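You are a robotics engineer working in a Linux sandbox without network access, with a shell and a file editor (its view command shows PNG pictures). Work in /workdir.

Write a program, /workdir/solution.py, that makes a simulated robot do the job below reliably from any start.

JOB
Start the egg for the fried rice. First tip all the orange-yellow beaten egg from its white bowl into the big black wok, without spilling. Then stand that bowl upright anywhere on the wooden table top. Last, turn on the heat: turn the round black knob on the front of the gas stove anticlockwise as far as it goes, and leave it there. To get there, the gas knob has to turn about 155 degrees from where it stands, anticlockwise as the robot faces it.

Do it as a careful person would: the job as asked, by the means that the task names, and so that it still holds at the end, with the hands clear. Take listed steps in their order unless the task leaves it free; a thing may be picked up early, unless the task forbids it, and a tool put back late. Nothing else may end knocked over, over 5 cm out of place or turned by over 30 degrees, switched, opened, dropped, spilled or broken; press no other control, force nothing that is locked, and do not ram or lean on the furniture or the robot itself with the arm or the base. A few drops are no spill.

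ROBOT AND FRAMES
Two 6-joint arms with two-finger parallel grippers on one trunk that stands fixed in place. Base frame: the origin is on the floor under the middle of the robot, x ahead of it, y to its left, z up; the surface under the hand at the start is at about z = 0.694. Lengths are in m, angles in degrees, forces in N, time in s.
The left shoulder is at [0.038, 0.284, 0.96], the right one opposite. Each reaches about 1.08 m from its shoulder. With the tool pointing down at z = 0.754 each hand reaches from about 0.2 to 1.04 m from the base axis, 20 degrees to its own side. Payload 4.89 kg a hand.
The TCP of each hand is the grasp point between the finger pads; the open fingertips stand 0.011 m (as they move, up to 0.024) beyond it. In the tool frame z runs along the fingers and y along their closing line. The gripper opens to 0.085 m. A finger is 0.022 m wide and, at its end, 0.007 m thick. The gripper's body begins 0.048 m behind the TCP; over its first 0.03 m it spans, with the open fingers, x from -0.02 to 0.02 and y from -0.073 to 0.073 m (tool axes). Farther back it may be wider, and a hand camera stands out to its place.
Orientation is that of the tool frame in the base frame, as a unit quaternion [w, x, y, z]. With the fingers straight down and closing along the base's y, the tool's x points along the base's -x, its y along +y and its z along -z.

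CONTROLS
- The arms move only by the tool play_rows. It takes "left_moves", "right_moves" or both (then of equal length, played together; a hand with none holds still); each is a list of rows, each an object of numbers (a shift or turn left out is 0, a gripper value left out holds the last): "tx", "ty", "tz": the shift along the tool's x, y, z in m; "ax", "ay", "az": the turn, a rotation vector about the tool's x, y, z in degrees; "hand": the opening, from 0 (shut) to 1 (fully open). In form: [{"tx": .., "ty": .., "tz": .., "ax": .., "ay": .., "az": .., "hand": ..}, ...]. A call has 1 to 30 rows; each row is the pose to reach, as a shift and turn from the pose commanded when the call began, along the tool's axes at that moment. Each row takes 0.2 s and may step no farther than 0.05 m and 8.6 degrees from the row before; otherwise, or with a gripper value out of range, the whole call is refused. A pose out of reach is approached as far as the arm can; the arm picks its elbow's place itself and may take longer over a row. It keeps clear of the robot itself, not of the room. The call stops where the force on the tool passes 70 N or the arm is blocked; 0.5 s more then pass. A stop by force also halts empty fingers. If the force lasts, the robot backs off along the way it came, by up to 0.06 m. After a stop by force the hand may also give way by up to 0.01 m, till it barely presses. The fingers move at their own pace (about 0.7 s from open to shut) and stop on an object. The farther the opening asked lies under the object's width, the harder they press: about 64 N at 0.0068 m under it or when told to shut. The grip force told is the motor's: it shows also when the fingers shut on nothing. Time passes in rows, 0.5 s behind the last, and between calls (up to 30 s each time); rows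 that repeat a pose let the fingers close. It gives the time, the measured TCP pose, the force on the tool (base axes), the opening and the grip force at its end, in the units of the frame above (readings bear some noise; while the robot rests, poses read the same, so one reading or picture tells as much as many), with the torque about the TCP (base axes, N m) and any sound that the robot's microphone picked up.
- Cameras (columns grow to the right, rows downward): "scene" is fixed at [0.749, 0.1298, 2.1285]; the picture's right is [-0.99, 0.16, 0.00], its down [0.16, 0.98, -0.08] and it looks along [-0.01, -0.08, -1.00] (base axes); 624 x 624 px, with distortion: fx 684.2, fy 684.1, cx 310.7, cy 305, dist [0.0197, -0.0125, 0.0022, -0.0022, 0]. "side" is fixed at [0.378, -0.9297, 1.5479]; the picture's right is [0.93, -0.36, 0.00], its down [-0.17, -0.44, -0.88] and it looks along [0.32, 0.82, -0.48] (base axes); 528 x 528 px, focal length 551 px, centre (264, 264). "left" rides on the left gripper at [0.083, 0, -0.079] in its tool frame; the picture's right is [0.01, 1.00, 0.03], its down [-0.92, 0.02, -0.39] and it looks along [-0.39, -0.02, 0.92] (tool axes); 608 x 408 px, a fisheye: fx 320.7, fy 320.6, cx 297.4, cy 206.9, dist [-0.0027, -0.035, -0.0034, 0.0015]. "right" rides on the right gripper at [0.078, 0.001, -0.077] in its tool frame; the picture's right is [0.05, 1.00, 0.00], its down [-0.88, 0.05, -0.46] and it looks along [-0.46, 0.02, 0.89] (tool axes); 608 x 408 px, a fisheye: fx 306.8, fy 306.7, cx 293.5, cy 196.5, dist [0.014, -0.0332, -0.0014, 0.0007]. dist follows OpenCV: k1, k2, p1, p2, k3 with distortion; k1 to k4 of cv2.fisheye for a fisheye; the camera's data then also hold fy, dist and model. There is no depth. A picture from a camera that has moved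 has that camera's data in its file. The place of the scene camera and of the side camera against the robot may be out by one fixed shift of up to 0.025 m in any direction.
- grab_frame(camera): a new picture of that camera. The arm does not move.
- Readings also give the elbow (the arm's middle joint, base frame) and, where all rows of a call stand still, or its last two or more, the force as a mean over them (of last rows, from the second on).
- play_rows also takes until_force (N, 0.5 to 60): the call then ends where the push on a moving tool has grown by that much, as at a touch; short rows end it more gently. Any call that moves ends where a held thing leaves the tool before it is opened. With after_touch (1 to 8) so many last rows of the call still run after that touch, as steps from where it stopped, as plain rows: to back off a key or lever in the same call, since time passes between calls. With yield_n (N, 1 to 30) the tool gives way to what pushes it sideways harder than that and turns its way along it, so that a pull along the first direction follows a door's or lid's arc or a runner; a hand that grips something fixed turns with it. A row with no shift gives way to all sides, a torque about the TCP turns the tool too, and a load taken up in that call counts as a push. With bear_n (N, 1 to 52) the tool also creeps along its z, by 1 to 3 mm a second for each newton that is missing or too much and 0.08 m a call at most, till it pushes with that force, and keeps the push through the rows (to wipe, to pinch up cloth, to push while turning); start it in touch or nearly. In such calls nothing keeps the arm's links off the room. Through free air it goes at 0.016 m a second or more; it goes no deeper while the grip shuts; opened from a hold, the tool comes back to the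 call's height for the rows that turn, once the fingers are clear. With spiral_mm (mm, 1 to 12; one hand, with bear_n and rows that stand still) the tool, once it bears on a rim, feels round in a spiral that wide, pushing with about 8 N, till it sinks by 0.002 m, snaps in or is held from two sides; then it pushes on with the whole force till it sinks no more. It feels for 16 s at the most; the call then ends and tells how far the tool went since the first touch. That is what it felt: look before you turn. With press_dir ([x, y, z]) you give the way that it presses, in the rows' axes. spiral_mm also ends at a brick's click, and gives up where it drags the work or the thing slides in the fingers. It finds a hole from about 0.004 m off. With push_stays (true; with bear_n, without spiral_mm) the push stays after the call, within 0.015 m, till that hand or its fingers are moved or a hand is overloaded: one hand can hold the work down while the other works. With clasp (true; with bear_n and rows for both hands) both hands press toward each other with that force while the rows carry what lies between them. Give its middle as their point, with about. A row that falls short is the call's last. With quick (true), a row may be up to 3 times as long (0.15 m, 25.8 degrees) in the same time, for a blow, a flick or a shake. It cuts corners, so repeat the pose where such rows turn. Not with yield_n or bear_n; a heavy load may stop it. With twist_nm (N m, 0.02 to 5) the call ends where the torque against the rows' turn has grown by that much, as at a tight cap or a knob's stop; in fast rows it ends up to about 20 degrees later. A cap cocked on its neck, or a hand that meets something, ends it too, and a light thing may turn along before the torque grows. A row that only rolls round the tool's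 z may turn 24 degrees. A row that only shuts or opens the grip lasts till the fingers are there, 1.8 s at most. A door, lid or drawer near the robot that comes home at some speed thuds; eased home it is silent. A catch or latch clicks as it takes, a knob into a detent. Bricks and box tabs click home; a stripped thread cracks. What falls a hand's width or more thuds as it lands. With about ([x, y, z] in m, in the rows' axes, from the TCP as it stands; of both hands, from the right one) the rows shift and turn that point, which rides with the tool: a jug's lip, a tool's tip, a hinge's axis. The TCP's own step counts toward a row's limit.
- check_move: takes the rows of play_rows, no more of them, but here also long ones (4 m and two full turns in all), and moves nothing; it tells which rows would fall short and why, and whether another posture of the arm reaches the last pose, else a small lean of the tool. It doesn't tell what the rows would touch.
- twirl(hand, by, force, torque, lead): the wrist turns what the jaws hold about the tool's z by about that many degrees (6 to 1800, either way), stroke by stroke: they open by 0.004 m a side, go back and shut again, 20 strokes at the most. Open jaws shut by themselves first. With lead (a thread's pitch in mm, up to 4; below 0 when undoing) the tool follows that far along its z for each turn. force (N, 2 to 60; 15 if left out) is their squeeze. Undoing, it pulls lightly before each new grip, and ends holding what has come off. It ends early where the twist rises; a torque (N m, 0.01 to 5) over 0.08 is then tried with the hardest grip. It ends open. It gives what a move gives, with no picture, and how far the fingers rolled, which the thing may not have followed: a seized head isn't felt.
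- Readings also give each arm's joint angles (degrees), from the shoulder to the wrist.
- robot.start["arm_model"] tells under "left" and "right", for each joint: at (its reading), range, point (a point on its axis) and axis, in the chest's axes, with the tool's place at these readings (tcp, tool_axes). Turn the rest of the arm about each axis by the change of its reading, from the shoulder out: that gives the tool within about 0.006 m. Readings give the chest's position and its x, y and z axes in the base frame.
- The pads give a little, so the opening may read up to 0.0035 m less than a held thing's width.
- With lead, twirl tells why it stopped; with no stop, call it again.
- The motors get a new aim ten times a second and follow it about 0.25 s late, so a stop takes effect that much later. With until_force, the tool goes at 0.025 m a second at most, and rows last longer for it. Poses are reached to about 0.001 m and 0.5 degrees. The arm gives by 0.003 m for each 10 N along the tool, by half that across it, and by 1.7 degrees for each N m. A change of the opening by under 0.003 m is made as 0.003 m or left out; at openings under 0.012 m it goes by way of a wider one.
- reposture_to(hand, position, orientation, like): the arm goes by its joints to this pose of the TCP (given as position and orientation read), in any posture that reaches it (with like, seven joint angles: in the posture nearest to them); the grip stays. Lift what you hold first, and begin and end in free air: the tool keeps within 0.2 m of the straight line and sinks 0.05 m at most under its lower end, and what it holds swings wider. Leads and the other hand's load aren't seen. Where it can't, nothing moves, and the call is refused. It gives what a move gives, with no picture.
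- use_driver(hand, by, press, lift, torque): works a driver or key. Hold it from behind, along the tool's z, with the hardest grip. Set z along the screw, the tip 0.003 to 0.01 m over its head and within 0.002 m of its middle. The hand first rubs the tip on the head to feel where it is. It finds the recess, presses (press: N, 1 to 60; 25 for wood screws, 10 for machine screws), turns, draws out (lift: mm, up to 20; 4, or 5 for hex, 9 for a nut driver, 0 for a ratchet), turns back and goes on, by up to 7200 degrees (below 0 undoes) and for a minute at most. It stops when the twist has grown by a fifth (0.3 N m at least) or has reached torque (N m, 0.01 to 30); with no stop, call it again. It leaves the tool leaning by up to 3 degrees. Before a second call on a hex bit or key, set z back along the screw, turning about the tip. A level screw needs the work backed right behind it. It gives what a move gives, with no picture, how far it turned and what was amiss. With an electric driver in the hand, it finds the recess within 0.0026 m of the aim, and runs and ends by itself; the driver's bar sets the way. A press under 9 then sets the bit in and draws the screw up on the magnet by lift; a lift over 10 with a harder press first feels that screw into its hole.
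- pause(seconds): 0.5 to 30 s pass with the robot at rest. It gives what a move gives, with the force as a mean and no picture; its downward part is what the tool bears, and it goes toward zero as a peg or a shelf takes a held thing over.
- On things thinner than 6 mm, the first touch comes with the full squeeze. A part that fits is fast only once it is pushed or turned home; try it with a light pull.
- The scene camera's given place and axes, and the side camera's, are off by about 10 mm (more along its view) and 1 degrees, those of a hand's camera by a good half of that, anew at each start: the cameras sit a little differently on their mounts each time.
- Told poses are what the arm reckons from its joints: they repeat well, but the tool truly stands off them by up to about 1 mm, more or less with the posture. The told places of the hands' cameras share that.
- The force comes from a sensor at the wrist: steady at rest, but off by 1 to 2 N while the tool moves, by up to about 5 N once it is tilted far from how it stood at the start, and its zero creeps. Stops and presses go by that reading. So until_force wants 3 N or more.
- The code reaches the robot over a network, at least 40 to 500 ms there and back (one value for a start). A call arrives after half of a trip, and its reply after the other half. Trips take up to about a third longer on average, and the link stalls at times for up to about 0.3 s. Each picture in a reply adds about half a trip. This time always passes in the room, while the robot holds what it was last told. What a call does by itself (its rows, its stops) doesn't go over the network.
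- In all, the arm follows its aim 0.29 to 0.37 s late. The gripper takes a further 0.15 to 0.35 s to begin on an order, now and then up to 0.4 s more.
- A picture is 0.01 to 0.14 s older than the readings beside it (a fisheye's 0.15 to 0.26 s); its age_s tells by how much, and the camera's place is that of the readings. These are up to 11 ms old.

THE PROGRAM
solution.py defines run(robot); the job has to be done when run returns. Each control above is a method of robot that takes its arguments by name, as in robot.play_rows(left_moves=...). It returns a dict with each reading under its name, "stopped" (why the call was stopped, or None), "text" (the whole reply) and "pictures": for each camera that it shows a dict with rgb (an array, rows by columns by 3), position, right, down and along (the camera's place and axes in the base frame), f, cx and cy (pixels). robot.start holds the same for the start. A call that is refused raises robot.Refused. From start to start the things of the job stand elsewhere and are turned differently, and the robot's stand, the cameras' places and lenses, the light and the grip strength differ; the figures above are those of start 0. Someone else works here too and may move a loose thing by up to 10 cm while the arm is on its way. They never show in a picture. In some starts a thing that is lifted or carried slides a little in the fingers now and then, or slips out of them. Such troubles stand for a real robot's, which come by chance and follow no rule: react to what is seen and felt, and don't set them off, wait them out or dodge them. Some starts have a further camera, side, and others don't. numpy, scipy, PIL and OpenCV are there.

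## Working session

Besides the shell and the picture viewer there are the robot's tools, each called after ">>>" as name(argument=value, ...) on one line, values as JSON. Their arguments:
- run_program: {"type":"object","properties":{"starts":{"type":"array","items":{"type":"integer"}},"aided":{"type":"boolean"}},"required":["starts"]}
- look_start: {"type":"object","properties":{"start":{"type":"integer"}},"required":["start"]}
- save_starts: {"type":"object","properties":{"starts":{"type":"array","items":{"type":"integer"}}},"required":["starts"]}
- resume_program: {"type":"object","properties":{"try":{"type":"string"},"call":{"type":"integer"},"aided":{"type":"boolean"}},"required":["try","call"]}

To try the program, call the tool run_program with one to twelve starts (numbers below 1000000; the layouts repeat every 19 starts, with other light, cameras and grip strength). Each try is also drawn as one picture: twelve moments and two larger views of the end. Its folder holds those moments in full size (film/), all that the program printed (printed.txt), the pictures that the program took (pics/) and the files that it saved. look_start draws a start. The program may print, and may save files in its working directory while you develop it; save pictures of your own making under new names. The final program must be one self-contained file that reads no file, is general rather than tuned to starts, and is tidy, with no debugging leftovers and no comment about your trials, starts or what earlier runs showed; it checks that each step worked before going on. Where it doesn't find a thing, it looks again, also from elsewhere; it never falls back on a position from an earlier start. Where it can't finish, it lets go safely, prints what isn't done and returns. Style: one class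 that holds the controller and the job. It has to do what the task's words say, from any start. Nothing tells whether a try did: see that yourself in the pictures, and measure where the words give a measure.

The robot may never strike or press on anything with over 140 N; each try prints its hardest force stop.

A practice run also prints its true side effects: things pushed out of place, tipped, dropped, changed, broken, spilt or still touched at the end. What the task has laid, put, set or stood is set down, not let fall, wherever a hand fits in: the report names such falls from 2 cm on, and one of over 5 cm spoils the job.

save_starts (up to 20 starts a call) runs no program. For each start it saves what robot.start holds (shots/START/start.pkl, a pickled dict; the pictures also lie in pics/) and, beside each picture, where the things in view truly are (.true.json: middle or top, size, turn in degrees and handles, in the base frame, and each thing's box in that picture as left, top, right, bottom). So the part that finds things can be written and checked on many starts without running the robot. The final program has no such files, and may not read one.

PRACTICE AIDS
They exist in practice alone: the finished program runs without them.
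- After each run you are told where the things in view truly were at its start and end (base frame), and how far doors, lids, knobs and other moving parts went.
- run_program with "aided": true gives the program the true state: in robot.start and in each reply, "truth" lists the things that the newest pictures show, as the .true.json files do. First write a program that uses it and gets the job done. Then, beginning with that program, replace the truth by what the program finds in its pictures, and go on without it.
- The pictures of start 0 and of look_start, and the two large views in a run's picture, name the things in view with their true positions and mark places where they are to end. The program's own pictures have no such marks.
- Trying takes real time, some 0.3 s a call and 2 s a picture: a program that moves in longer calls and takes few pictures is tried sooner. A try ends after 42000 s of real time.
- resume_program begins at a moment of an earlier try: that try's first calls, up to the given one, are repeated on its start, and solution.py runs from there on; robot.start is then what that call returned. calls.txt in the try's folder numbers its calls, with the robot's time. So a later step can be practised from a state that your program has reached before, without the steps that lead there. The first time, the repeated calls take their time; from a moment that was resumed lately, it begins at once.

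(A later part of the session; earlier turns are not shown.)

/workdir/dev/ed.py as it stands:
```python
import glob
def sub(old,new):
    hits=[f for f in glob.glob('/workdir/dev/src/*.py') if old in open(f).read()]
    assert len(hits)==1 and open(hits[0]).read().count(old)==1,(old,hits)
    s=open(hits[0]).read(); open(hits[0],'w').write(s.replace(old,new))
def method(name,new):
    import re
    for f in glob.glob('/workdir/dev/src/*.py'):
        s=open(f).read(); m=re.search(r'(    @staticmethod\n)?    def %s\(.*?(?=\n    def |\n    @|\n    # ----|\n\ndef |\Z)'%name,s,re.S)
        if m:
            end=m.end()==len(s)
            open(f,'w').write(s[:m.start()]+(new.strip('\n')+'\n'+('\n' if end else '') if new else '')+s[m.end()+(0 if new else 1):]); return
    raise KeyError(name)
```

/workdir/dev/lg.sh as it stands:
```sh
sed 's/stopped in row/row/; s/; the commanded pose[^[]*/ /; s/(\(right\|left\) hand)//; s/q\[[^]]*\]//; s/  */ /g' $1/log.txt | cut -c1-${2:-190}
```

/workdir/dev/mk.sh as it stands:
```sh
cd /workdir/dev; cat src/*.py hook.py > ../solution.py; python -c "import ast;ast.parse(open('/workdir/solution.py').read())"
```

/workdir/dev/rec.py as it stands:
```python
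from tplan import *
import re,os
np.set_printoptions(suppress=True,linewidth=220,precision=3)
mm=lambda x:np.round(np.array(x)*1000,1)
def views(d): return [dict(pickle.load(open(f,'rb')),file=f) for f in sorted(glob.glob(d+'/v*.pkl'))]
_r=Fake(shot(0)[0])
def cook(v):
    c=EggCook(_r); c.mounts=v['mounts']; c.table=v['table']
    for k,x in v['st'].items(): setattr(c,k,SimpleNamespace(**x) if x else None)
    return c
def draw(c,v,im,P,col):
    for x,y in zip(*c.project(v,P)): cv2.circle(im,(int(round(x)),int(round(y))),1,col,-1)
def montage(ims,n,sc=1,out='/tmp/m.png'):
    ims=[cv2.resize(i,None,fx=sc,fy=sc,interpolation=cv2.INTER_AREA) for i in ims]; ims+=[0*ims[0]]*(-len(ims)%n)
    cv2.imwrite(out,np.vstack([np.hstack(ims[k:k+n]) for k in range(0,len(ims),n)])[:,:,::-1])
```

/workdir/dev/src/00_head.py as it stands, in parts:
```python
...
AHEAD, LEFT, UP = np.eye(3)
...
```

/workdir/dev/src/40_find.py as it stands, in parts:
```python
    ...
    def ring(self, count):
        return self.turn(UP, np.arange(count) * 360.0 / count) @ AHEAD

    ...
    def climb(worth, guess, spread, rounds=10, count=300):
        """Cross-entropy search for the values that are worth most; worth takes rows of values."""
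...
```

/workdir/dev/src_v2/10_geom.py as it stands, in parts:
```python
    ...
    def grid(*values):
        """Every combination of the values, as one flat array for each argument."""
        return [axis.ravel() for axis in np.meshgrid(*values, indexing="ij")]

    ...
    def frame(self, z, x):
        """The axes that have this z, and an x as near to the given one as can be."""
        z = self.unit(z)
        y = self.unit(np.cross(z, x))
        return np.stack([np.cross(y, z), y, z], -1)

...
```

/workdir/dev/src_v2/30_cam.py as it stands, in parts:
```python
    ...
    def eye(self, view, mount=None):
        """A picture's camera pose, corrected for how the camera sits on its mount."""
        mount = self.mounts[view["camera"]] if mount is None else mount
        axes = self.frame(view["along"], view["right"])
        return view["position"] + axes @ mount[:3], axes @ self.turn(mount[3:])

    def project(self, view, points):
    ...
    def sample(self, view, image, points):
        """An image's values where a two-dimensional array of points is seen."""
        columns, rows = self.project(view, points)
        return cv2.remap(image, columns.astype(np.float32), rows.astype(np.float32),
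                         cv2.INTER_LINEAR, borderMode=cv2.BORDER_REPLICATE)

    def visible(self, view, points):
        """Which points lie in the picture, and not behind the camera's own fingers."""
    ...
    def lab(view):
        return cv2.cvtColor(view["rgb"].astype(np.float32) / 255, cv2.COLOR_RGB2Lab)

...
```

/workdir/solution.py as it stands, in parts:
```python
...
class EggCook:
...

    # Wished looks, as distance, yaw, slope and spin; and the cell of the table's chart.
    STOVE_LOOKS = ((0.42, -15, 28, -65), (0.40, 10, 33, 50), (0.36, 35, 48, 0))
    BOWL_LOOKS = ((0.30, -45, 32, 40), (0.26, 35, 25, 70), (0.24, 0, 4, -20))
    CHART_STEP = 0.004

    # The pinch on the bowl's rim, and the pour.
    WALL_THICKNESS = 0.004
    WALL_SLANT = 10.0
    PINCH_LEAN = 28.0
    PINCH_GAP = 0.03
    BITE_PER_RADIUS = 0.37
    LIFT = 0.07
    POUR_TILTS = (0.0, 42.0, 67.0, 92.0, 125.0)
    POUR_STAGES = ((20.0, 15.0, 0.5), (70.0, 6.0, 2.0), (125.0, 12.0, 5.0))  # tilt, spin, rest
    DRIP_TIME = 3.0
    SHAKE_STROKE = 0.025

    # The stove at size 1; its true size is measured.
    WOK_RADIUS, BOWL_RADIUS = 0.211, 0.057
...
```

View /tmp/m.png

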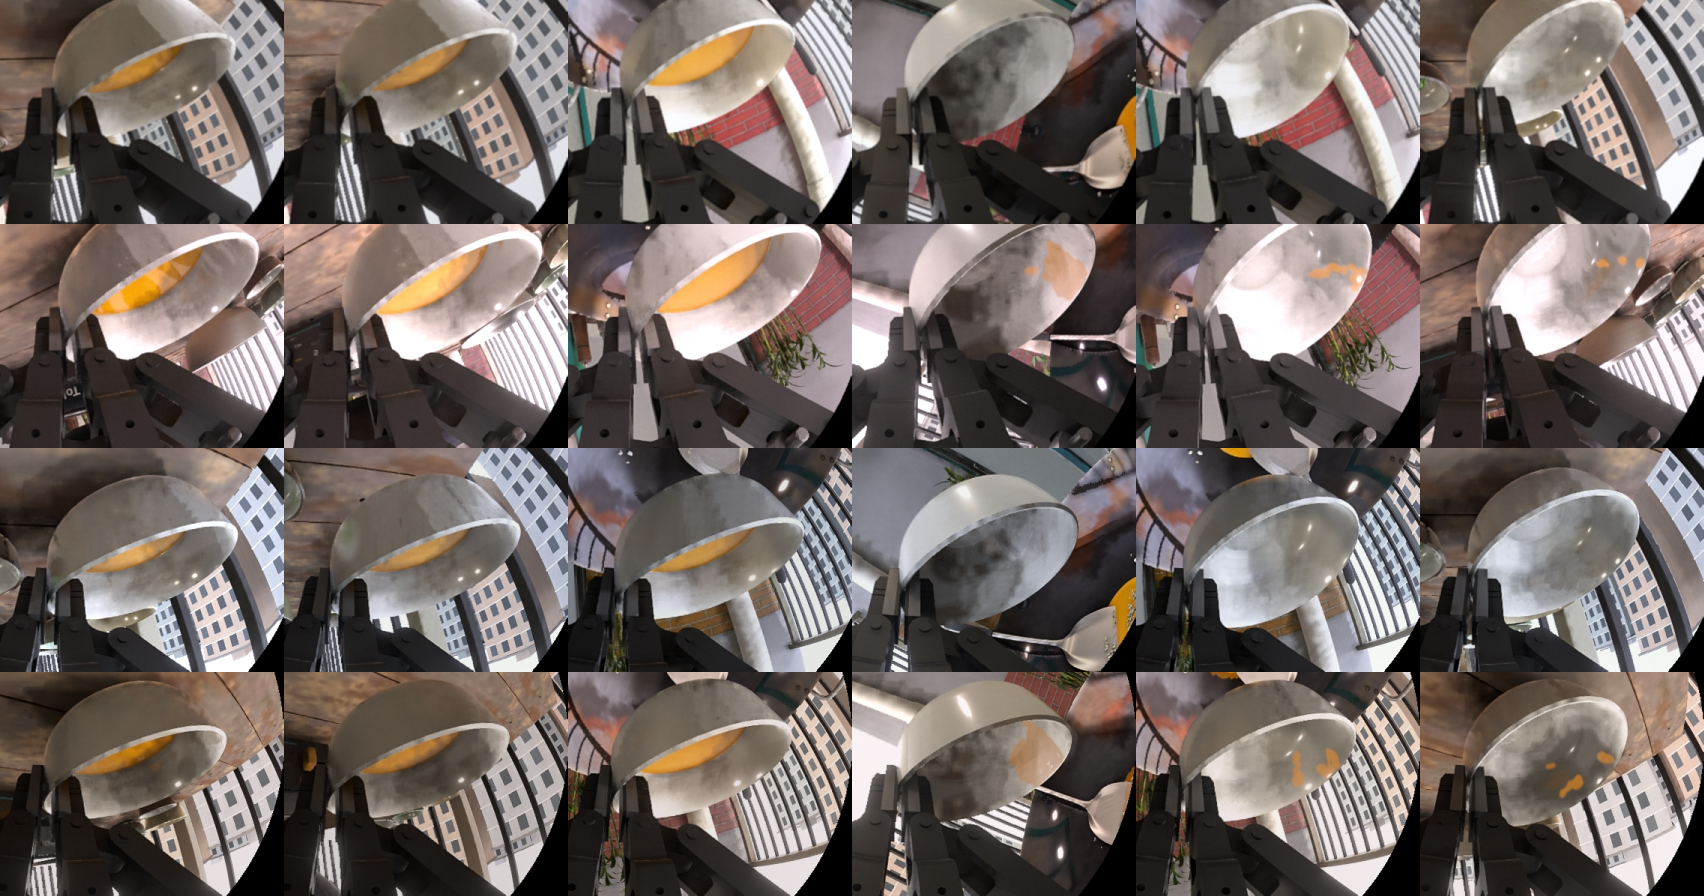

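```bash
cd /workdir/dev && cat > t9.py <<'E'
from rec import *
ims=[]
for d in sys.argv[1:]:
    V=views(d); F=[i for i,v in enumerate(V) if v['tag']=='find_bowl' and v['camera']=='left']
    vs=[V[i] for i in F[1:4]]; c=cook(V[F[3]+1]); b=c.bowl
    ys=[cv2.GaussianBlur(c.lab(v)[...,2],(0,0),.8) for v in vs]
    def worth(x,band=.0015):
        tot=0;cnt=0
        for v,im in zip(vs,ys):
            e=c.eye(v)[0]
            P=[b.centre-x[:,0,None,None]*UP+(x[:,1,None,None]+s)*c.ring(48) for s in(-band,band)]
            q=P[1]+(e-P[1])*(x[:,0,None,None]/(e[2]-P[1][...,2:]))
            seen=np.linalg.norm(q-b.centre,axis=-1)<b.radius-.005
            st=c.sample(v,im,P[0])-c.sample(v,im,P[1])
            tot=tot+(np.tanh(st/25)*seen).sum(1); cnt=cnt+seen.sum(1)+.2*(~seen).sum(1)
        return tot/cnt
    T=np.column_stack(c.grid(np.arange(.01,.05,.001),np.arange(.03,.056,.001)))
    x,s=c.climb(worth,T[np.argmax(worth(T))],[.001,.001])
    print(d[8:],'R %.1f H %.1f depth %.1f r %.1f  d/R %.2f r/R %.2f'%(b.radius*1e3,b.height*1e3,x[0]*1e3,x[1]*1e3,x[0]/b.radius,x[1]/b.radius),round(s,2))
E
python t9.py ../runs/015_* ../runs/014_start{1,7,14,16,21,28} ../runs/011_*
```

```text
015_start10 R 64.6 H 62.1 depth 37.7 r 51.7  d/R 0.58 r/R 0.80 0.69
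015_start11 R 58.8 H 56.7 depth 34.9 r 47.1  d/R 0.59 r/R 0.80 0.58
015_start12 R 58.7 H 57.5 depth 34.5 r 47.0  d/R 0.59 r/R 0.80 0.63
015_start13 R 57.5 H 56.1 depth 34.7 r 46.5  d/R 0.60 r/R 0.81 0.64
015_start18 R 66.5 H 65.5 depth 39.9 r 53.4  d/R 0.60 r/R 0.80 0.58
015_start2 R 58.3 H 56.1 depth 32.6 r 46.0  d/R 0.56 r/R 0.79 0.55
015_start22 R 58.0 H 56.5 depth 34.7 r 46.4  d/R 0.60 r/R 0.80 0.44
015_start3 R 57.7 H 56.0 depth 33.4 r 46.3  d/R 0.58 r/R 0.80 0.56
015_start4 R 65.7 H 63.6 depth 37.5 r 52.3  d/R 0.57 r/R 0.80 0.65
015_start6 R 60.6 H 57.7 depth 34.1 r 48.3  d/R 0.56 r/R 0.80 0.68
015_start8 R 63.7 H 61.8 depth 37.8 r 51.2  d/R 0.59 r/R 0.80 0.62
015_start9 R 58.9 H 56.8 depth 33.8 r 46.7  d/R 0.57 r/R 0.79 0.53
014_start1 R 59.5 H 57.5 depth 35.1 r 48.0  d/R 0.59 r/R 0.81 0.53
014_start7 R 64.8 H 62.8 depth 37.3 r 51.7  d/R 0.58 r/R 0.80 0.62
014_start14 R 57.8 H 55.9 depth 33.4 r 46.4  d/R 0.58 r/R 0.80 0.58
014_start16 R 59.8 H 57.5 depth 34.4 r 47.5  d/R 0.57 r/R 0.80 0.6
014_start21 R 58.2 H 56.6 depth 34.8 r 46.9  d/R 0.60 r/R 0.81 0.52
014_start28 R 58.7 H 56.6 depth 32.5 r 46.4  d/R 0.55 r/R 0.79 0.66
011_start0 R 57.3 H 55.7 depth 31.9 r 45.4  d/R 0.56 r/R 0.79 0.64
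011_start5 R 67.2 H 65.1 depth 40.7 r 54.1  d/R 0.61 r/R 0.81 0.55
```

```bash
cd /workdir/dev && python - <<'E'
from ed import *
sub("BITE_PER_RADIUS = 0.37","BITE_PER_RADIUS = 0.46")
sub("WALL_SLANT = 10.0","WALL_SLANT = 11.0")
E
sh mk.sh; grep -n "BITE_PER_RADIUS =\|WALL_SLANT =" ../solution.py
```

```text
38:    WALL_SLANT = 11.0
41:    BITE_PER_RADIUS = 0.46
```

>>> run_program(starts=[100,101,102,103,104,105,106,107,108,109,110,2], aided=true)

```text
start 100: the program ran to its end; ended at 251 s after 107 calls; force stops 0; side effects: none; picture: runs/016_start100/film.png
truly, at the start (base frame, m): white egg bowl middle [0.425, 0.451, 0.843], turned -120.0 degrees; wok middle [0.854, -0.128, 1.016], turned -93.0 degrees; gas knob middle [0.583, -0.194, 0.86], turned to 0.0 degrees (shut 0.0, open 160.0)
truly, at the end (base frame, m): white egg bowl middle [0.486, 0.393, 0.843], turned -153.0 degrees; wok middle [0.856, -0.127, 1.016], turned -93.0 degrees; gas knob middle [0.584, -0.192, 0.86], turned to 160.0 degrees (shut 0.0, open 160.0)
truly, parts that move: gas knob turns from 0 (shut) to 160 (open) degrees: 0 at the start, 0 to 160 on the way, 160 at the end; cartridge bay lid turns from 0 (shut) to 105 (open) degrees: -0 at the start, -0 to -0 on the way, -0 at the end; cartridge lock slider slides from 0 (shut) to 26 (open) mm: 22.4 at the start, 21.8 to 22.4 on the way, 21.8 at the end; dial turns from 0 (shut) to 355 (open) degrees: 0 at the start, 0 to 0 on the way, 0 at the end
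The egg is in the wok, the bowl stands on the table, and the knob is at its stop.

start 101: the program ran to its end; ended at 235 s after 106 calls; force stops 0; side effects: none; picture: runs/016_start101/film.png
truly, at the start (base frame, m): white egg bowl middle [0.553, 0.2, 0.754], turned 105.0 degrees; wok middle [0.905, -0.081, 0.909], turned -93.0 degrees; gas knob middle [0.66, -0.138, 0.769], turned to 0.0 degrees (shut 0.0, open 160.0)
truly, at the end (base frame, m): white egg bowl middle [0.548, 0.191, 0.754], turned 99.0 degrees; wok middle [0.905, -0.081, 0.909], turned -93.0 degrees; gas knob middle [0.66, -0.137, 0.769], turned to 160.0 degrees (shut 0.0, open 160.0)
truly, parts that move: gas knob turns from 0 (shut) to 160 (open) degrees: 0 at the start, 0 to 160 on the way, 160 at the end; cartridge bay lid turns from 0 (shut) to 105 (open) degrees: -0 at the start, -0 to -0 on the way, -0 at the end; cartridge lock slider slides from 0 (shut) to 23 (open) mm: 23.2 at the start, 23.2 to 23.2 on the way, 23.2 at the end; dial turns from 0 (shut) to 355 (open) degrees: 0 at the start, 0 to 0 on the way, 0 at the end
The egg is in the wok, the bowl stands on the table, and the knob is at its stop.

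start 102: the program ran to its end; ended at 222 s after 105 calls; force stops 0; side effects: none; picture: runs/016_start102/film.png
truly, at the start (base frame, m): white egg bowl middle [0.417, 0.126, 0.814], turned 104.0 degrees; wok middle [0.895, -0.05, 0.981], turned -91.0 degrees; gas knob middle [0.634, -0.122, 0.83], turned to 0.0 degrees (shut 0.0, open 160.0)
truly, at the end (base frame, m): white egg bowl middle [0.496, 0.144, 0.814], turned 30.0 degrees; wok middle [0.894, -0.05, 0.981], turned -91.0 degrees; gas knob middle [0.634, -0.122, 0.83], turned to 160.0 degrees (shut 0.0, open 160.0)
truly, parts that move: gas knob turns from 0 (shut) to 160 (open) degrees: 0 at the start, 0 to 160 on the way, 160 at the end; cartridge bay lid turns from 0 (shut) to 105 (open) degrees: -0 at the start, -0 to -0 on the way, -0 at the end; cartridge lock slider slides from 0 (shut) to 25 (open) mm: 24.6 at the start, 24 to 24.6 on the way, 24 at the end; dial turns from 0 (shut) to 355 (open) degrees: 0 at the start, 0 to 0 on the way, 0 at the end
The egg is in the wok, the bowl stands on the table, and the knob is at its stop.

start 103: the program ran to its end; ended at 240 s after 106 calls; force stops 0; side effects: none; picture: runs/016_start103/film.png
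truly, at the start (base frame, m): white egg bowl middle [0.528, 0.452, 0.809], turned -127.0 degrees; wok middle [0.972, -0.085, 0.974], turned -95.0 degrees; gas knob middle [0.711, -0.136, 0.825], turned to 0.0 degrees (shut 0.0, open 160.0)
truly, at the end (base frame, m): white egg bowl middle [0.576, 0.348, 0.809], turned -162.0 degrees; wok middle [0.972, -0.085, 0.974], turned -95.0 degrees; gas knob middle [0.711, -0.136, 0.825], turned to 160.0 degrees (shut 0.0, open 160.0)
truly, parts that move: gas knob turns from 0 (shut) to 160 (open) degrees: 0 at the start, 0 to 160 on the way, 160 at the end; cartridge bay lid turns from 0 (shut) to 105 (open) degrees: -0 at the start, -0 to -0 on the way, -0 at the end; cartridge lock slider slides from 0 (shut) to 25 (open) mm: 24.5 at the start, 24.1 to 24.5 on the way, 24.1 at the end; dial turns from 0 (shut) to 355 (open) degrees: 0 at the start, 0 to 0 on the way, 0 at the end
The egg is in the wok, the bowl stands on the table, and the knob is at its stop.

start 104: the program ran to its end; ended at 224 s after 106 calls; force stops 0; side effects: none; picture: runs/016_start104/film.png
truly, at the start (base frame, m): white egg bowl middle [0.452, 0.094, 0.742], turned 129.0 degrees; wok middle [0.897, 0.046, 0.893], turned -86.0 degrees; gas knob middle [0.668, -0.038, 0.757], turned to 0.0 degrees (shut 0.0, open 160.0)
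truly, at the end (base frame, m): white egg bowl middle [0.48, 0.199, 0.742], turned 107.0 degrees; wok middle [0.897, 0.045, 0.893], turned -86.0 degrees; gas knob middle [0.668, -0.039, 0.757], turned to 160.0 degrees (shut 0.0, open 160.0)
truly, parts that move: gas knob turns from 0 (shut) to 160 (open) degrees: 0 at the start, 0 to 160 on the way, 160 at the end; cartridge bay lid turns from 0 (shut) to 105 (open) degrees: -0 at the start, -0 to -0 on the way, -0 at the end; cartridge lock slider slides from 0 (shut) to 23 (open) mm: 22.5 at the start, 22.4 to 22.5 on the way, 22.4 at the end; dial turns from 0 (shut) to 355 (open) degrees: 0 at the start, 0 to 0 on the way, 0 at the end
The egg is in the wok, the bowl stands on the table, and the knob is at its stop.

start 105: the program ran to its end; ended at 228 s after 105 calls; force stops 0; side effects: none; picture: runs/016_start105/film.png
truly, at the start (base frame, m): white egg bowl middle [0.565, 0.097, 0.806], turned -22.0 degrees; wok middle [0.941, -0.067, 0.973], turned -92.0 degrees; gas knob middle [0.681, -0.133, 0.822], turned to 0.0 degrees (shut 0.0, open 160.0)
truly, at the end (base frame, m): white egg bowl middle [0.568, 0.118, 0.806], turned -23.0 degrees; wok middle [0.941, -0.067, 0.973], turned -92.0 degrees; gas knob middle [0.68, -0.133, 0.822], turned to 160.0 degrees (shut 0.0, open 160.0)
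truly, parts that move: gas knob turns from 0 (shut) to 160 (open) degrees: 0 at the start, 0 to 160 on the way, 160 at the end; cartridge bay lid turns from 0 (shut) to 105 (open) degrees: -0 at the start, -0 to -0 on the way, -0 at the end; cartridge lock slider slides from 0 (shut) to 25 (open) mm: 24.9 at the start, 24.7 to 24.9 on the way, 24.7 at the end; dial turns from 0 (shut) to 355 (open) degrees: 0 at the start, 0 to 0 on the way, 0 at the end
The egg is in the wok, the bowl stands on the table, and the knob is at its stop.

start 106: the program ran to its end; ended at 234 s after 106 calls; force stops 0; side effects: none; picture: runs/016_start106/film.png
truly, at the start (base frame, m): white egg bowl middle [0.512, 0.525, 0.743], turned 49.0 degrees; wok middle [0.912, 0.053, 0.895], turned -87.0 degrees; gas knob middle [0.68, -0.025, 0.758], turned to 0.0 degrees (shut 0.0, open 160.0)
truly, at the end (base frame, m): white egg bowl middle [0.511, 0.252, 0.743], turned 23.0 degrees; wok middle [0.912, 0.053, 0.895], turned -87.0 degrees; gas knob middle [0.68, -0.025, 0.758], turned to 160.0 degrees (shut 0.0, open 160.0)
truly, parts that move: gas knob turns from 0 (shut) to 160 (open) degrees: 0 at the start, 0 to 160 on the way, 160 at the end; cartridge bay lid turns from 0 (shut) to 105 (open) degrees: -0 at the start, -0 to -0 on the way, -0 at the end; cartridge lock slider slides from 0 (shut) to 23 (open) mm: 22.6 at the start, 22.5 to 22.6 on the way, 22.5 at the end; dial turns from 0 (shut) to 355 (open) degrees: 0 at the start, 0 to 0 on the way, 0 at the end
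The egg is in the wok, the bowl stands on the table, and the knob is at its stop.

start 107: the program ran to its end; ended at 230 s after 105 calls; force stops 0; side effects: none; picture: runs/016_start107/film.png
truly, at the start (base frame, m): white egg bowl middle [0.542, 0.243, 0.729], turned -34.0 degrees; wok middle [0.964, -0.079, 0.88], turned -96.0 degrees; gas knob middle [0.723, -0.123, 0.743], turned to 0.0 degrees (shut 0.0, open 160.0)
truly, at the end (base frame, m): white egg bowl middle [0.566, 0.212, 0.729], turned -43.0 degrees; wok middle [0.963, -0.079, 0.88], turned -96.0 degrees; gas knob middle [0.723, -0.123, 0.743], turned to 160.0 degrees (shut 0.0, open 160.0)
truly, parts that move: gas knob turns from 0 (shut) to 160 (open) degrees: 0 at the start, 0 to 160 on the way, 160 at the end; cartridge bay lid turns from 0 (shut) to 105 (open) degrees: -0 at the start, -0 to -0 on the way, -0 at the end; cartridge lock slider slides from 0 (shut) to 23 (open) mm: 22.6 at the start, 22.4 to 22.6 on the way, 22.4 at the end; dial turns from 0 (shut) to 355 (open) degrees: 0 at the start, 0 to 0 on the way, 0 at the end
The egg is in the wok, the bowl stands on the table, and the knob is at its stop.

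start 108: the program ran to its end; ended at 250 s after 112 calls; force stops 0; side effects: none; picture: runs/016_start108/film.png
truly, at the start (base frame, m): white egg bowl middle [0.721, 0.153, 0.719], turned -83.0 degrees; wok middle [0.914, -0.153, 0.868], turned -130.0 degrees; gas knob middle [0.695, -0.057, 0.734], turned to 0.0 degrees (shut 0.0, open 160.0)
truly, at the end (base frame, m): white egg bowl middle [0.759, 0.212, 0.719], turned -73.0 degrees; wok middle [0.914, -0.153, 0.868], turned -130.0 degrees; wooden table top [0.772, -0.053, 0.691], turned -130.0 degrees; gas knob middle [0.695, -0.057, 0.734], turned to 160.0 degrees (shut 0.0, open 160.0); light switch rocker middle [0.377, -0.593, 1.239], turned to 7.0 degrees (shut -7.0, open 7.0)
truly, parts that move: gas knob turns from 0 (shut) to 160 (open) degrees: 0 at the start, 0 to 160 on the way, 160 at the end; cartridge bay lid turns from 0 (shut) to 105 (open) degrees: -0 at the start, -0 to -0 on the way, -0 at the end; dial turns from 0 (shut) to 355 (open) degrees: 0 at the start, 0 to 0 on the way, 0 at the end; cartridge lock slider slides from 0 (shut) to 22 (open) mm: 22.1 at the start, 21.7 to 22.1 on the way, 21.7 at the end; light switch rocker turns from -7 (shut) to 7 (open) degrees: 7 at the start, 7 to 7 on the way, 7 at the end
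The egg is in the wok, the bowl stands on the table, and the knob is at its stop.

start 109: the program ran to its end; ended at 267 s after 105 calls; force stops 0; side effects: none; picture: runs/016_start109/film.png
truly, at the start (base frame, m): white egg bowl middle [0.434, 0.2, 0.729], turned 1.0 degrees; wok middle [0.855, 0.01, 0.879], turned -88.0 degrees; gas knob middle [0.626, -0.066, 0.744], turned to 0.0 degrees (shut 0.0, open 160.0)
truly, at the end (base frame, m): white egg bowl middle [0.476, 0.179, 0.729], turned -27.0 degrees; wok middle [0.855, 0.01, 0.879], turned -88.0 degrees; gas knob middle [0.626, -0.065, 0.744], turned to 160.0 degrees (shut 0.0, open 160.0)
truly, parts that move: gas knob turns from 0 (shut) to 160 (open) degrees: 0 at the start, 0 to 160 on the way, 160 at the end; cartridge bay lid turns from 0 (shut) to 105 (open) degrees: -0 at the start, -0 to -0 on the way, -0 at the end; cartridge lock slider slides from 0 (shut) to 22 (open) mm: 22.2 at the start, 21.3 to 22.2 on the way, 21.3 at the end; dial turns from 0 (shut) to 355 (open) degrees: 0 at the start, 0 to 0 on the way, 0 at the end
The egg is in the wok, the bowl stands on the table, and the knob is at its stop.

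start 110: the program ran to its end; ended at 253 s after 106 calls; force stops 0; side effects: none; picture: runs/016_start110/film.png
truly, at the start (base frame, m): white egg bowl middle [0.388, 0.417, 0.825], turned 179.0 degrees; wok middle [0.902, 0.046, 0.994], turned -84.0 degrees; gas knob middle [0.648, -0.056, 0.841], turned to 0.0 degrees (shut 0.0, open 160.0)
truly, at the end (base frame, m): white egg bowl middle [0.486, 0.208, 0.825], turned 115.0 degrees; wok middle [0.902, 0.046, 0.994], turned -84.0 degrees; gas knob middle [0.648, -0.056, 0.841], turned to 160.0 degrees (shut 0.0, open 160.0)
truly, parts that move: gas knob turns from 0 (shut) to 160 (open) degrees: 0 at the start, 0 to 160 on the way, 160 at the end; cartridge bay lid turns from 0 (shut) to 105 (open) degrees: -0 at the start, -0 to -0 on the way, -0 at the end; cartridge lock slider slides from 0 (shut) to 25 (open) mm: 25.2 at the start, 25.1 to 25.2 on the way, 25.1 at the end; dial turns from 0 (shut) to 355 (open) degrees: 0 at the start, 0 to 0 on the way, 0 at the end
The egg is in the wok, the bowl stands on the table, and the knob is at its stop.

start 2: the program ran to its end; ended at 257 s after 105 calls; force stops 0; side effects: none; picture: runs/016_start2/film.png
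truly, at the start (base frame, m): white egg bowl middle [0.5, 0.421, 0.726], turned 20.0 degrees; wok middle [0.918, -0.056, 0.876], turned -95.0 degrees; gas knob middle [0.68, -0.104, 0.741], turned to 0.0 degrees (shut 0.0, open 160.0)
truly, at the end (base frame, m): white egg bowl middle [0.553, 0.163, 0.726], turned -28.0 degrees; wok middle [0.918, -0.056, 0.876], turned -95.0 degrees; gas knob middle [0.68, -0.104, 0.741], turned to 160.0 degrees (shut 0.0, open 160.0)
truly, parts that move: gas knob turns from 0 (shut) to 160 (open) degrees: 0 at the start, 0 to 160 on the way, 160 at the end; cartridge bay lid turns from 0 (shut) to 105 (open) degrees: -0 at the start, -0 to -0 on the way, -0 at the end; cartridge lock slider slides from 0 (shut) to 22 (open) mm: 20.8 at the start, 19.2 to 20.8 on the way, 19.2 at the end; dial turns from 0 (shut) to 355 (open) degrees: 0 at the start, 0 to 0 on the way, 0 at the end
The egg is in the wok, the bowl stands on the table, and the knob is at its stop.
```

```bash
cd /workdir/dev && cat > sm.py <<'E'
from rec import *
for d in sys.argv[1:]:
    L=open(d+'/log.txt').read().split('\n'); V=views(d)
    g=lambda k:[l for l in L if f' {k} ' in l+' ']
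    rim=[l.split()[-1] for l in g('fit_rim')]; egg=['%.2f'%float(l.split()[-1]) for l in g('egg_share')]
    pt=[re.search(r'\] (\S+) (\S+)',l).groups() for l in g('fit_pointer')]
    sl=[];x0=None
    for v in V:
        b=v['truth'].get('white egg bowl')
        if v['tag'].endswith('check_hold') and v['camera']=='left' and b and v['st']['held']:
            c=cook(v); P,R=v['tool']
            if x0 is None: A=c.frame(c.held.axis,AHEAD); x0=(b['centre']-P)@R; g0=v['gap']; t0=b['tilt']
            sl.append((np.round(1e3*((b['centre']-P)@R-x0)@A).astype(int)[[0,2]].tolist(),b['tilt'],v['gap']))
    F=[np.array(re.search(r'F\[(.*?)\]',l).group(1).split(),float) for l in L[[i for i,l in enumerate(L) if 'plan_knob' in l][0]:] if 'F[' in l] if g('plan_knob') else [np.zeros(3)]
    b=[v['truth']['white egg bowl']['centre'] for v in V if 'white egg bowl' in v['truth'] and not v['st']['held'] and v['tag'] in('start','find_bowl','take_bowl') and v['t']<70]
    print(d[8:],'rim',*rim,'egg',*egg,'| knob',*[a for a,_ in pt],'sc',min([s for _,s in pt] or [0]),'dF %.0f'%np.linalg.norm(F-np.median(F,0),axis=1).max(),'|',*([g0,t0,sl[1][1],sl[-1]] if len(sl)>1 else []),'moved %.0f'%(1e3*np.ptp(b,axis=0).max()) if b else '','RAISED' if any('RAISED' in l for l in L) else '')
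E
python sm.py ../runs/016_* ../runs/015_* | cut -c1-220
cat > t10.py <<'E'
from rec import *
ims=[]
for d in sys.argv[1:]:
    V=views(d); i=[k for k,v in enumerate(V) if v['tag'].endswith('check_hold')][-1]; v=V[i+1]; c=cook(V[i+3])
    x,y=map(int,c.project(v,c.bowl.centre)); im=np.pad(v['rgb'],((100,100),(100,100),(0,0))); ims.append(im[y:y+200,x:x+200])
montage(ims,8,1)
E
python t10.py ../runs/016_* ../runs/015_*
```

```text
016_start100 rim 0.58 0.48 0.64 egg 1.00 0.00 | knob -0.5 45.1 135.0 159.8 sc 0.6 dF 7 | 0.0073 0 1 ([-7, -1], 10, 0.004) moved 0 
016_start101 rim 0.87 0.8 0.53 egg 1.00 0.00 | knob 0.4 44.7 135.7 160.4 sc 0.71 dF 8 | 0.0065 0 1 ([0, -1], 1, 0.0065) moved 0 
016_start102 rim 0.75 0.59 0.49 egg 1.00 0.00 | knob 0.0 43.8 134.9 160.2 sc 0.67 dF 8 | 0.0072 0 1 ([-6, -3], 10, 0.0052) moved 0 
016_start103 rim 0.6 0.46 0.56 egg 1.00 0.00 | knob 0.3 44.2 135.1 159.9 sc 0.56 dF 4 | 0.0067 0 1 ([0, -1], 0, 0.0067) moved 0 
016_start104 rim 0.76 0.67 0.47 egg 1.00 0.00 | knob 0.0 47.0 135.0 160.4 sc 0.67 dF 5 | 0.0067 0 3 ([-3, -2], 6, 0.0048) moved 0 
016_start105 rim 0.69 0.69 0.6 egg 1.00 0.00 | knob -0.3 44.7 135.3 159.8 sc 0.68 dF 8 | 0.0061 0 0 ([-5, -1], 6, 0.0048) moved 0 
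016_start106 rim 0.57 0.5 0.55 egg 1.00 0.00 | knob 0.4 44.7 135.9 159.6 sc 0.53 dF 5 | 0.0056 1 0 ([0, -1], 1, 0.0056) moved 0 
016_start107 rim 0.74 0.73 0.63 egg 1.00 0.00 | knob -0.5 43.8 135.5 160.2 sc 0.63 dF 6 | 0.0056 0 0 ([0, -1], 1, 0.0052) moved 0 
016_start108 rim 0.78 0.61 0.47 egg 1.00 0.00 | knob 0.0 44.2 89.8 134.1 159.9 sc 0.65 dF 6 | 0.0065 0 1 ([0, 0], 0, 0.0065) moved 0 
016_start109 rim 0.76 0.74 0.53 egg 1.00 0.00 | knob 0.9 45.0 135.4 160.4 sc 0.58 dF 4 | 0.006 0 1 ([-1, 0], 1, 0.0056) moved 0 
016_start110 rim 0.76 0.6 0.56 egg 1.00 0.00 | knob -0.6 44.7 134.9 160.5 sc 0.7 dF 4 | 0.0068 0 1 ([1, -1], 0, 0.0065) moved 0 
016_start2 rim 0.59 0.53 0.65 egg 1.00 0.00 | knob -0.5 44.3 135.3 160.5 sc 0.63 dF 7 | 0.0068 0 1 ([-9, -5], 14, 0.0031) moved 0 
015_start10 rim 0.78 0.7 0.64 egg 1.00 0.00 | knob 0.4 45.2 135.6 158.7 sc 0.7 dF 7 | 0.0055 0 0 ([-8, -16], 9, 0.0036) moved 0 
015_start11 rim 0.61 0.68 0.8 0.72 0.53 egg 1.00 1.00 0.00 | knob -0.1 32.0 44.8 134.8 160.4 sc 0.62 dF 7 | 0.0052 0 0 ([-9, -13], 10, 0.0031) moved 38 RAISED
015_start12 rim 0.77 0.81 0.62 egg 1.00 0.00 | knob 0.9 44.6 135.7 160.7 sc 0.7 dF 5 | 0.0053 0 2 ([0, -1], 1, 0.0047) moved 0 
015_start13 rim 0.82 0.62 0.67 egg 1.00 0.00 | knob 0.6 45.2 135.7 160.4 sc 0.67 dF 6 | 0.0064 0 1 ([-11, -6], 15, 0.0031) moved 0 
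015_start18 rim 0.63 0.44 0.61 egg 1.00 0.00 | knob 0.1 44.9 135.0 159.9 sc 0.7 dF 10 | 0.0069 0 2 ([1, -2], 1, 0.0069) moved 0 
015_start2 rim 0.59 0.59 0.6 egg 1.00 0.00 | knob -0.2 44.1 135.0 160.2 sc 0.66 dF 5 | 0.0065 0 2 ([-9, -21], 10, 0.0037) moved 0 
015_start22 rim 0.57 0.52 0.52 egg 1.00 0.00 | knob -0.3 44.9 134.7 160.5 sc 0.66 dF 5 | 0.0045 0 2 ([0, -1], 1, 0.004) moved 0 
015_start3 rim 0.64 0.64 0.54 egg 1.00 0.00 | knob -0.1 44.1 136.0 160.0 sc 0.63 dF 6 | 0.0043 0 1 ([0, -1], 1, 0.0043) moved 0 
015_start4 rim 0.72 0.75 0.56 egg 1.00 0.00 | knob 0.1 44.6 135.5 160.4 sc 0.71 dF 6 | 0.0052 0 2 ([-5, -3], 8, 0.0036) moved 0 
015_start6 rim 0.87 0.82 0.72 egg 1.00 0.00 | knob -0.1 43.9 135.1 159.8 sc 0.63 dF 6 | 0.0065 0 3 ([-8, -4], 14, 0.0032) moved 0 
015_start8 rim 0.58 0.51 0.57 egg 1.00 0.00 | knob 0.6 44.4 135.2 160.0 sc 0.49 dF 4 | 0.0066 0 2 ([-6, -6], 11, 0.0053) moved 0 
015_start9 rim 0.71 0.63 0.57 egg 1.00 0.00 | knob -0.3 44.5 134.4 159.7 sc 0.67 dF 6 | 0.0065 0 2 ([1, -1], 1, 0.0065) moved 0 
```

View /tmp/m.png

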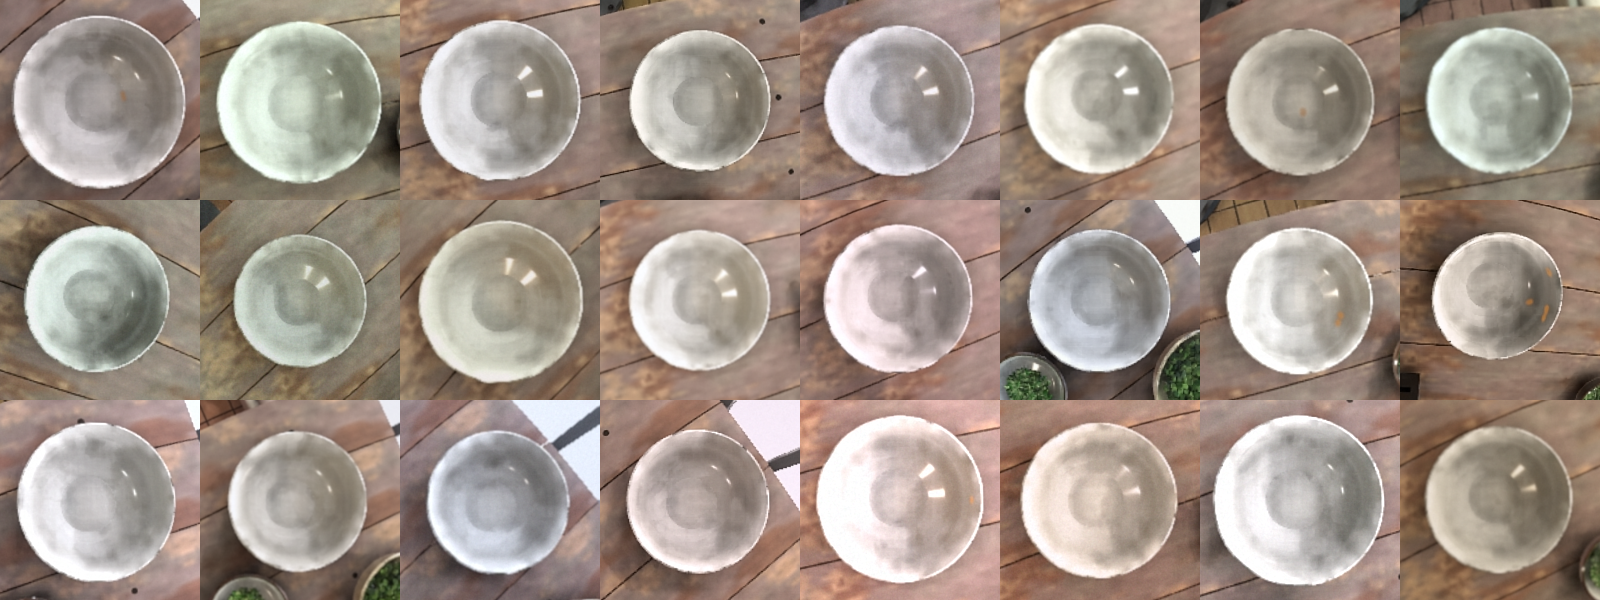

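```bash
cd /workdir/dev && sh lg.sh ../runs/016_start108 150 | sed -n '/plan_knob/,$p' | head -16; sh lg.sh ../runs/015_start11 150 | sed -n '/plan_knob/,$p' | head -7
cat > t11.py <<'E'
from rec import *
ims=[]
def share(c,v):
    disc=c.wok.centre+c.wok.radius*(0.45*np.sqrt(np.linspace(0.02,1,20))[:,None,None]*c.ring(36)-0.42*UP)
    l,r,y=c.sample(v,c.lab(v),disc).T
    return '%.2f/%.2f'%(np.mean((y>25)&c.visible(v,disc).T),np.mean((y+r>45)&c.visible(v,disc).T))
for d in sys.argv[1:]:
    V=views(d); H=[k for k,v in enumerate(V) if v['tag'].endswith('check_hold')]
    if not H: continue
    i=H[-1]; c=cook(V[i]); pre=[v for v in V if v['tag']=='pour_egg'][0]
    print(d[8:],'scene',share(c,pre),share(c,V[i+2]),'hand',share(c,V[H[-4]]),share(c,V[H[-2]]))
E
python t11.py ../runs/016_* ../runs/015_*
```

```text
 142.6 v24 plan_knob ('left', -45)
 156.6 v27 survey_stove 0.6916 wok [ 0.9109 -0.1482 0.9139] 0.212 knob [ 0.6834 -0.0472 0.7335] 1.004 140.1
 163.2 v28 fit_pointer [-0. 0.4 0.1] 0.0 0.74 0.0
 169.4 v28 gap 0.0 F[ 2.6 -0.2 -0.5] T[-0.04 0.39 -0.22] gap 0.0084 76.3 []
 175.8 v28 play stroke_knob None [] F[-2.3 1.8 0.7] T[ 0.31 0.41 -0.81] gap 0.0084 76.5 
 177.6 v28 gap 0.028 F[1. 0.3 0.8] T[ 0.09 0.07 -0.07] gap 0.0285 0.0 []
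 179.5 v28 stroke_knob 45.0
 183.2 v29 fit_pointer [-0. 0.2 -0. ] 44.2 0.78 44.7
 190.6 v29 gap 0.0 F[ 4.9 3. -1.7] T[-0.21 0.17 -0.25] gap 0.0331 76.6 []
 197.3 v29 play stroke_knob row 19 : the torque grew by the amount asked ['heard: click'] F[4.4 0.6 0.1] T[ 0.02 0.61 -0.16] gap 0.0331 77.0 
 199.3 v29 gap 0.0531 F[ 3.1 0.9 -0.7] T[-0.13 0.31 -0.18] gap 0.0536 0.1 []
 201.4 v29 stroke_knob 135.0
 204.0 v30 fit_pointer [ 0. -0.2 0.4] 89.8 0.74 89.9
 210.3 v30 gap 0.0 F[ 3.3 1.3 -0.9] T[-0.09 0.34 -0.19] gap 0.0331 76.5 []
 216.1 v30 play stroke_knob None [] F[ 0.9 0.1 -0.3] T[ 0.11 0. -0.17] gap 0.0331 76.2 
 218.3 v30 gap 0.0531 F[ 0.6 -0.3 0. ] T[0.04 0.03 0.02] gap 0.0536 0.0 []
 182.5 v33 plan_knob ('right', -45)
 196.6 v36 survey_stove 0.7149 wok [0.9068 0.0498 0.9408] 0.215 knob [ 0.6647 -0.0263 0.7585] 1.023 -177.6
 202.8 v37 fit_pointer [0. 0.7 0.2] -0.1 0.71 0.0
 208.9 v37 gap 0.0 F[ 1. -0.2 0.3] T[-0.15 -0.06 -0.02] gap 0.0083 49.2 []
 213.6 v37 play stroke_knob row 14 : the torque grew by the amount asked [] F[-2.3 -1.6 2.7] T[0.34 0.07 0.12] gap 0.0083 49.1 
 215.6 v37 gap 0.0282 F[-1.3 -0.6 2.8] T[0.32 0.06 0.15] gap 0.0281 0.0 []
 217.5 v37 stroke_knob 45.0
016_start100 scene 0.00/0.00 0.27/0.24 hand 0.00/0.00 0.22/0.20
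016_start101 scene 0.00/0.00 0.30/0.26 hand 0.00/0.00 0.19/0.16
016_start102 scene 0.09/0.00 0.43/0.25 hand 0.00/0.00 0.23/0.21
016_start103 scene 0.00/0.00 0.25/0.18 hand 0.00/0.00 0.36/0.30
016_start104 scene 0.00/0.00 0.28/0.23 hand 0.00/0.00 0.19/0.16
016_start105 scene 0.00/0.00 0.30/0.25 hand 0.00/0.00 0.31/0.28
016_start106 scene 0.00/0.00 0.25/0.19 hand 0.00/0.00 0.20/0.19
016_start107 scene 0.00/0.00 0.23/0.18 hand 0.00/0.00 0.29/0.22
016_start108 scene 0.00/0.00 0.26/0.21 hand 0.00/0.00 0.22/0.16
016_start109 scene 0.00/0.00 0.22/0.16 hand 0.01/0.00 0.19/0.12
016_start110 scene 0.00/0.00 0.28/0.23 hand 0.00/0.00 0.19/0.15
016_start2 scene 0.00/0.00 0.28/0.23 hand 0.00/0.00 0.19/0.17
015_start10 scene 0.00/0.00 0.26/0.21 hand 0.00/0.00 0.24/0.22
015_start11 scene 0.00/0.00 0.26/0.19 hand 0.00/0.00 0.20/0.17
015_start12 scene 0.00/0.00 0.31/0.20 hand 0.00/0.00 0.33/0.27
015_start13 scene 0.00/0.00 0.31/0.23 hand 0.00/0.00 0.27/0.24
015_start18 scene 0.00/0.00 0.29/0.23 hand 0.00/0.00 0.24/0.21
015_start2 scene 0.00/0.00 0.27/0.22 hand 0.00/0.00 0.18/0.16
015_start22 scene 0.00/0.00 0.27/0.21 hand 0.00/0.00 0.16/0.14
015_start3 scene 0.00/0.00 0.25/0.21 hand 0.00/0.00 0.20/0.18
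015_start4 scene 0.00/0.00 0.28/0.20 hand 0.00/0.00 0.34/0.31
015_start6 scene 0.00/0.00 0.27/0.23 hand 0.00/0.00 0.18/0.16
015_start8 scene 0.00/0.00 0.28/0.19 hand 0.00/0.00 0.29/0.26
015_start9 scene 0.00/0.00 0.24/0.18 hand 0.00/0.00 0.22/0.18
```

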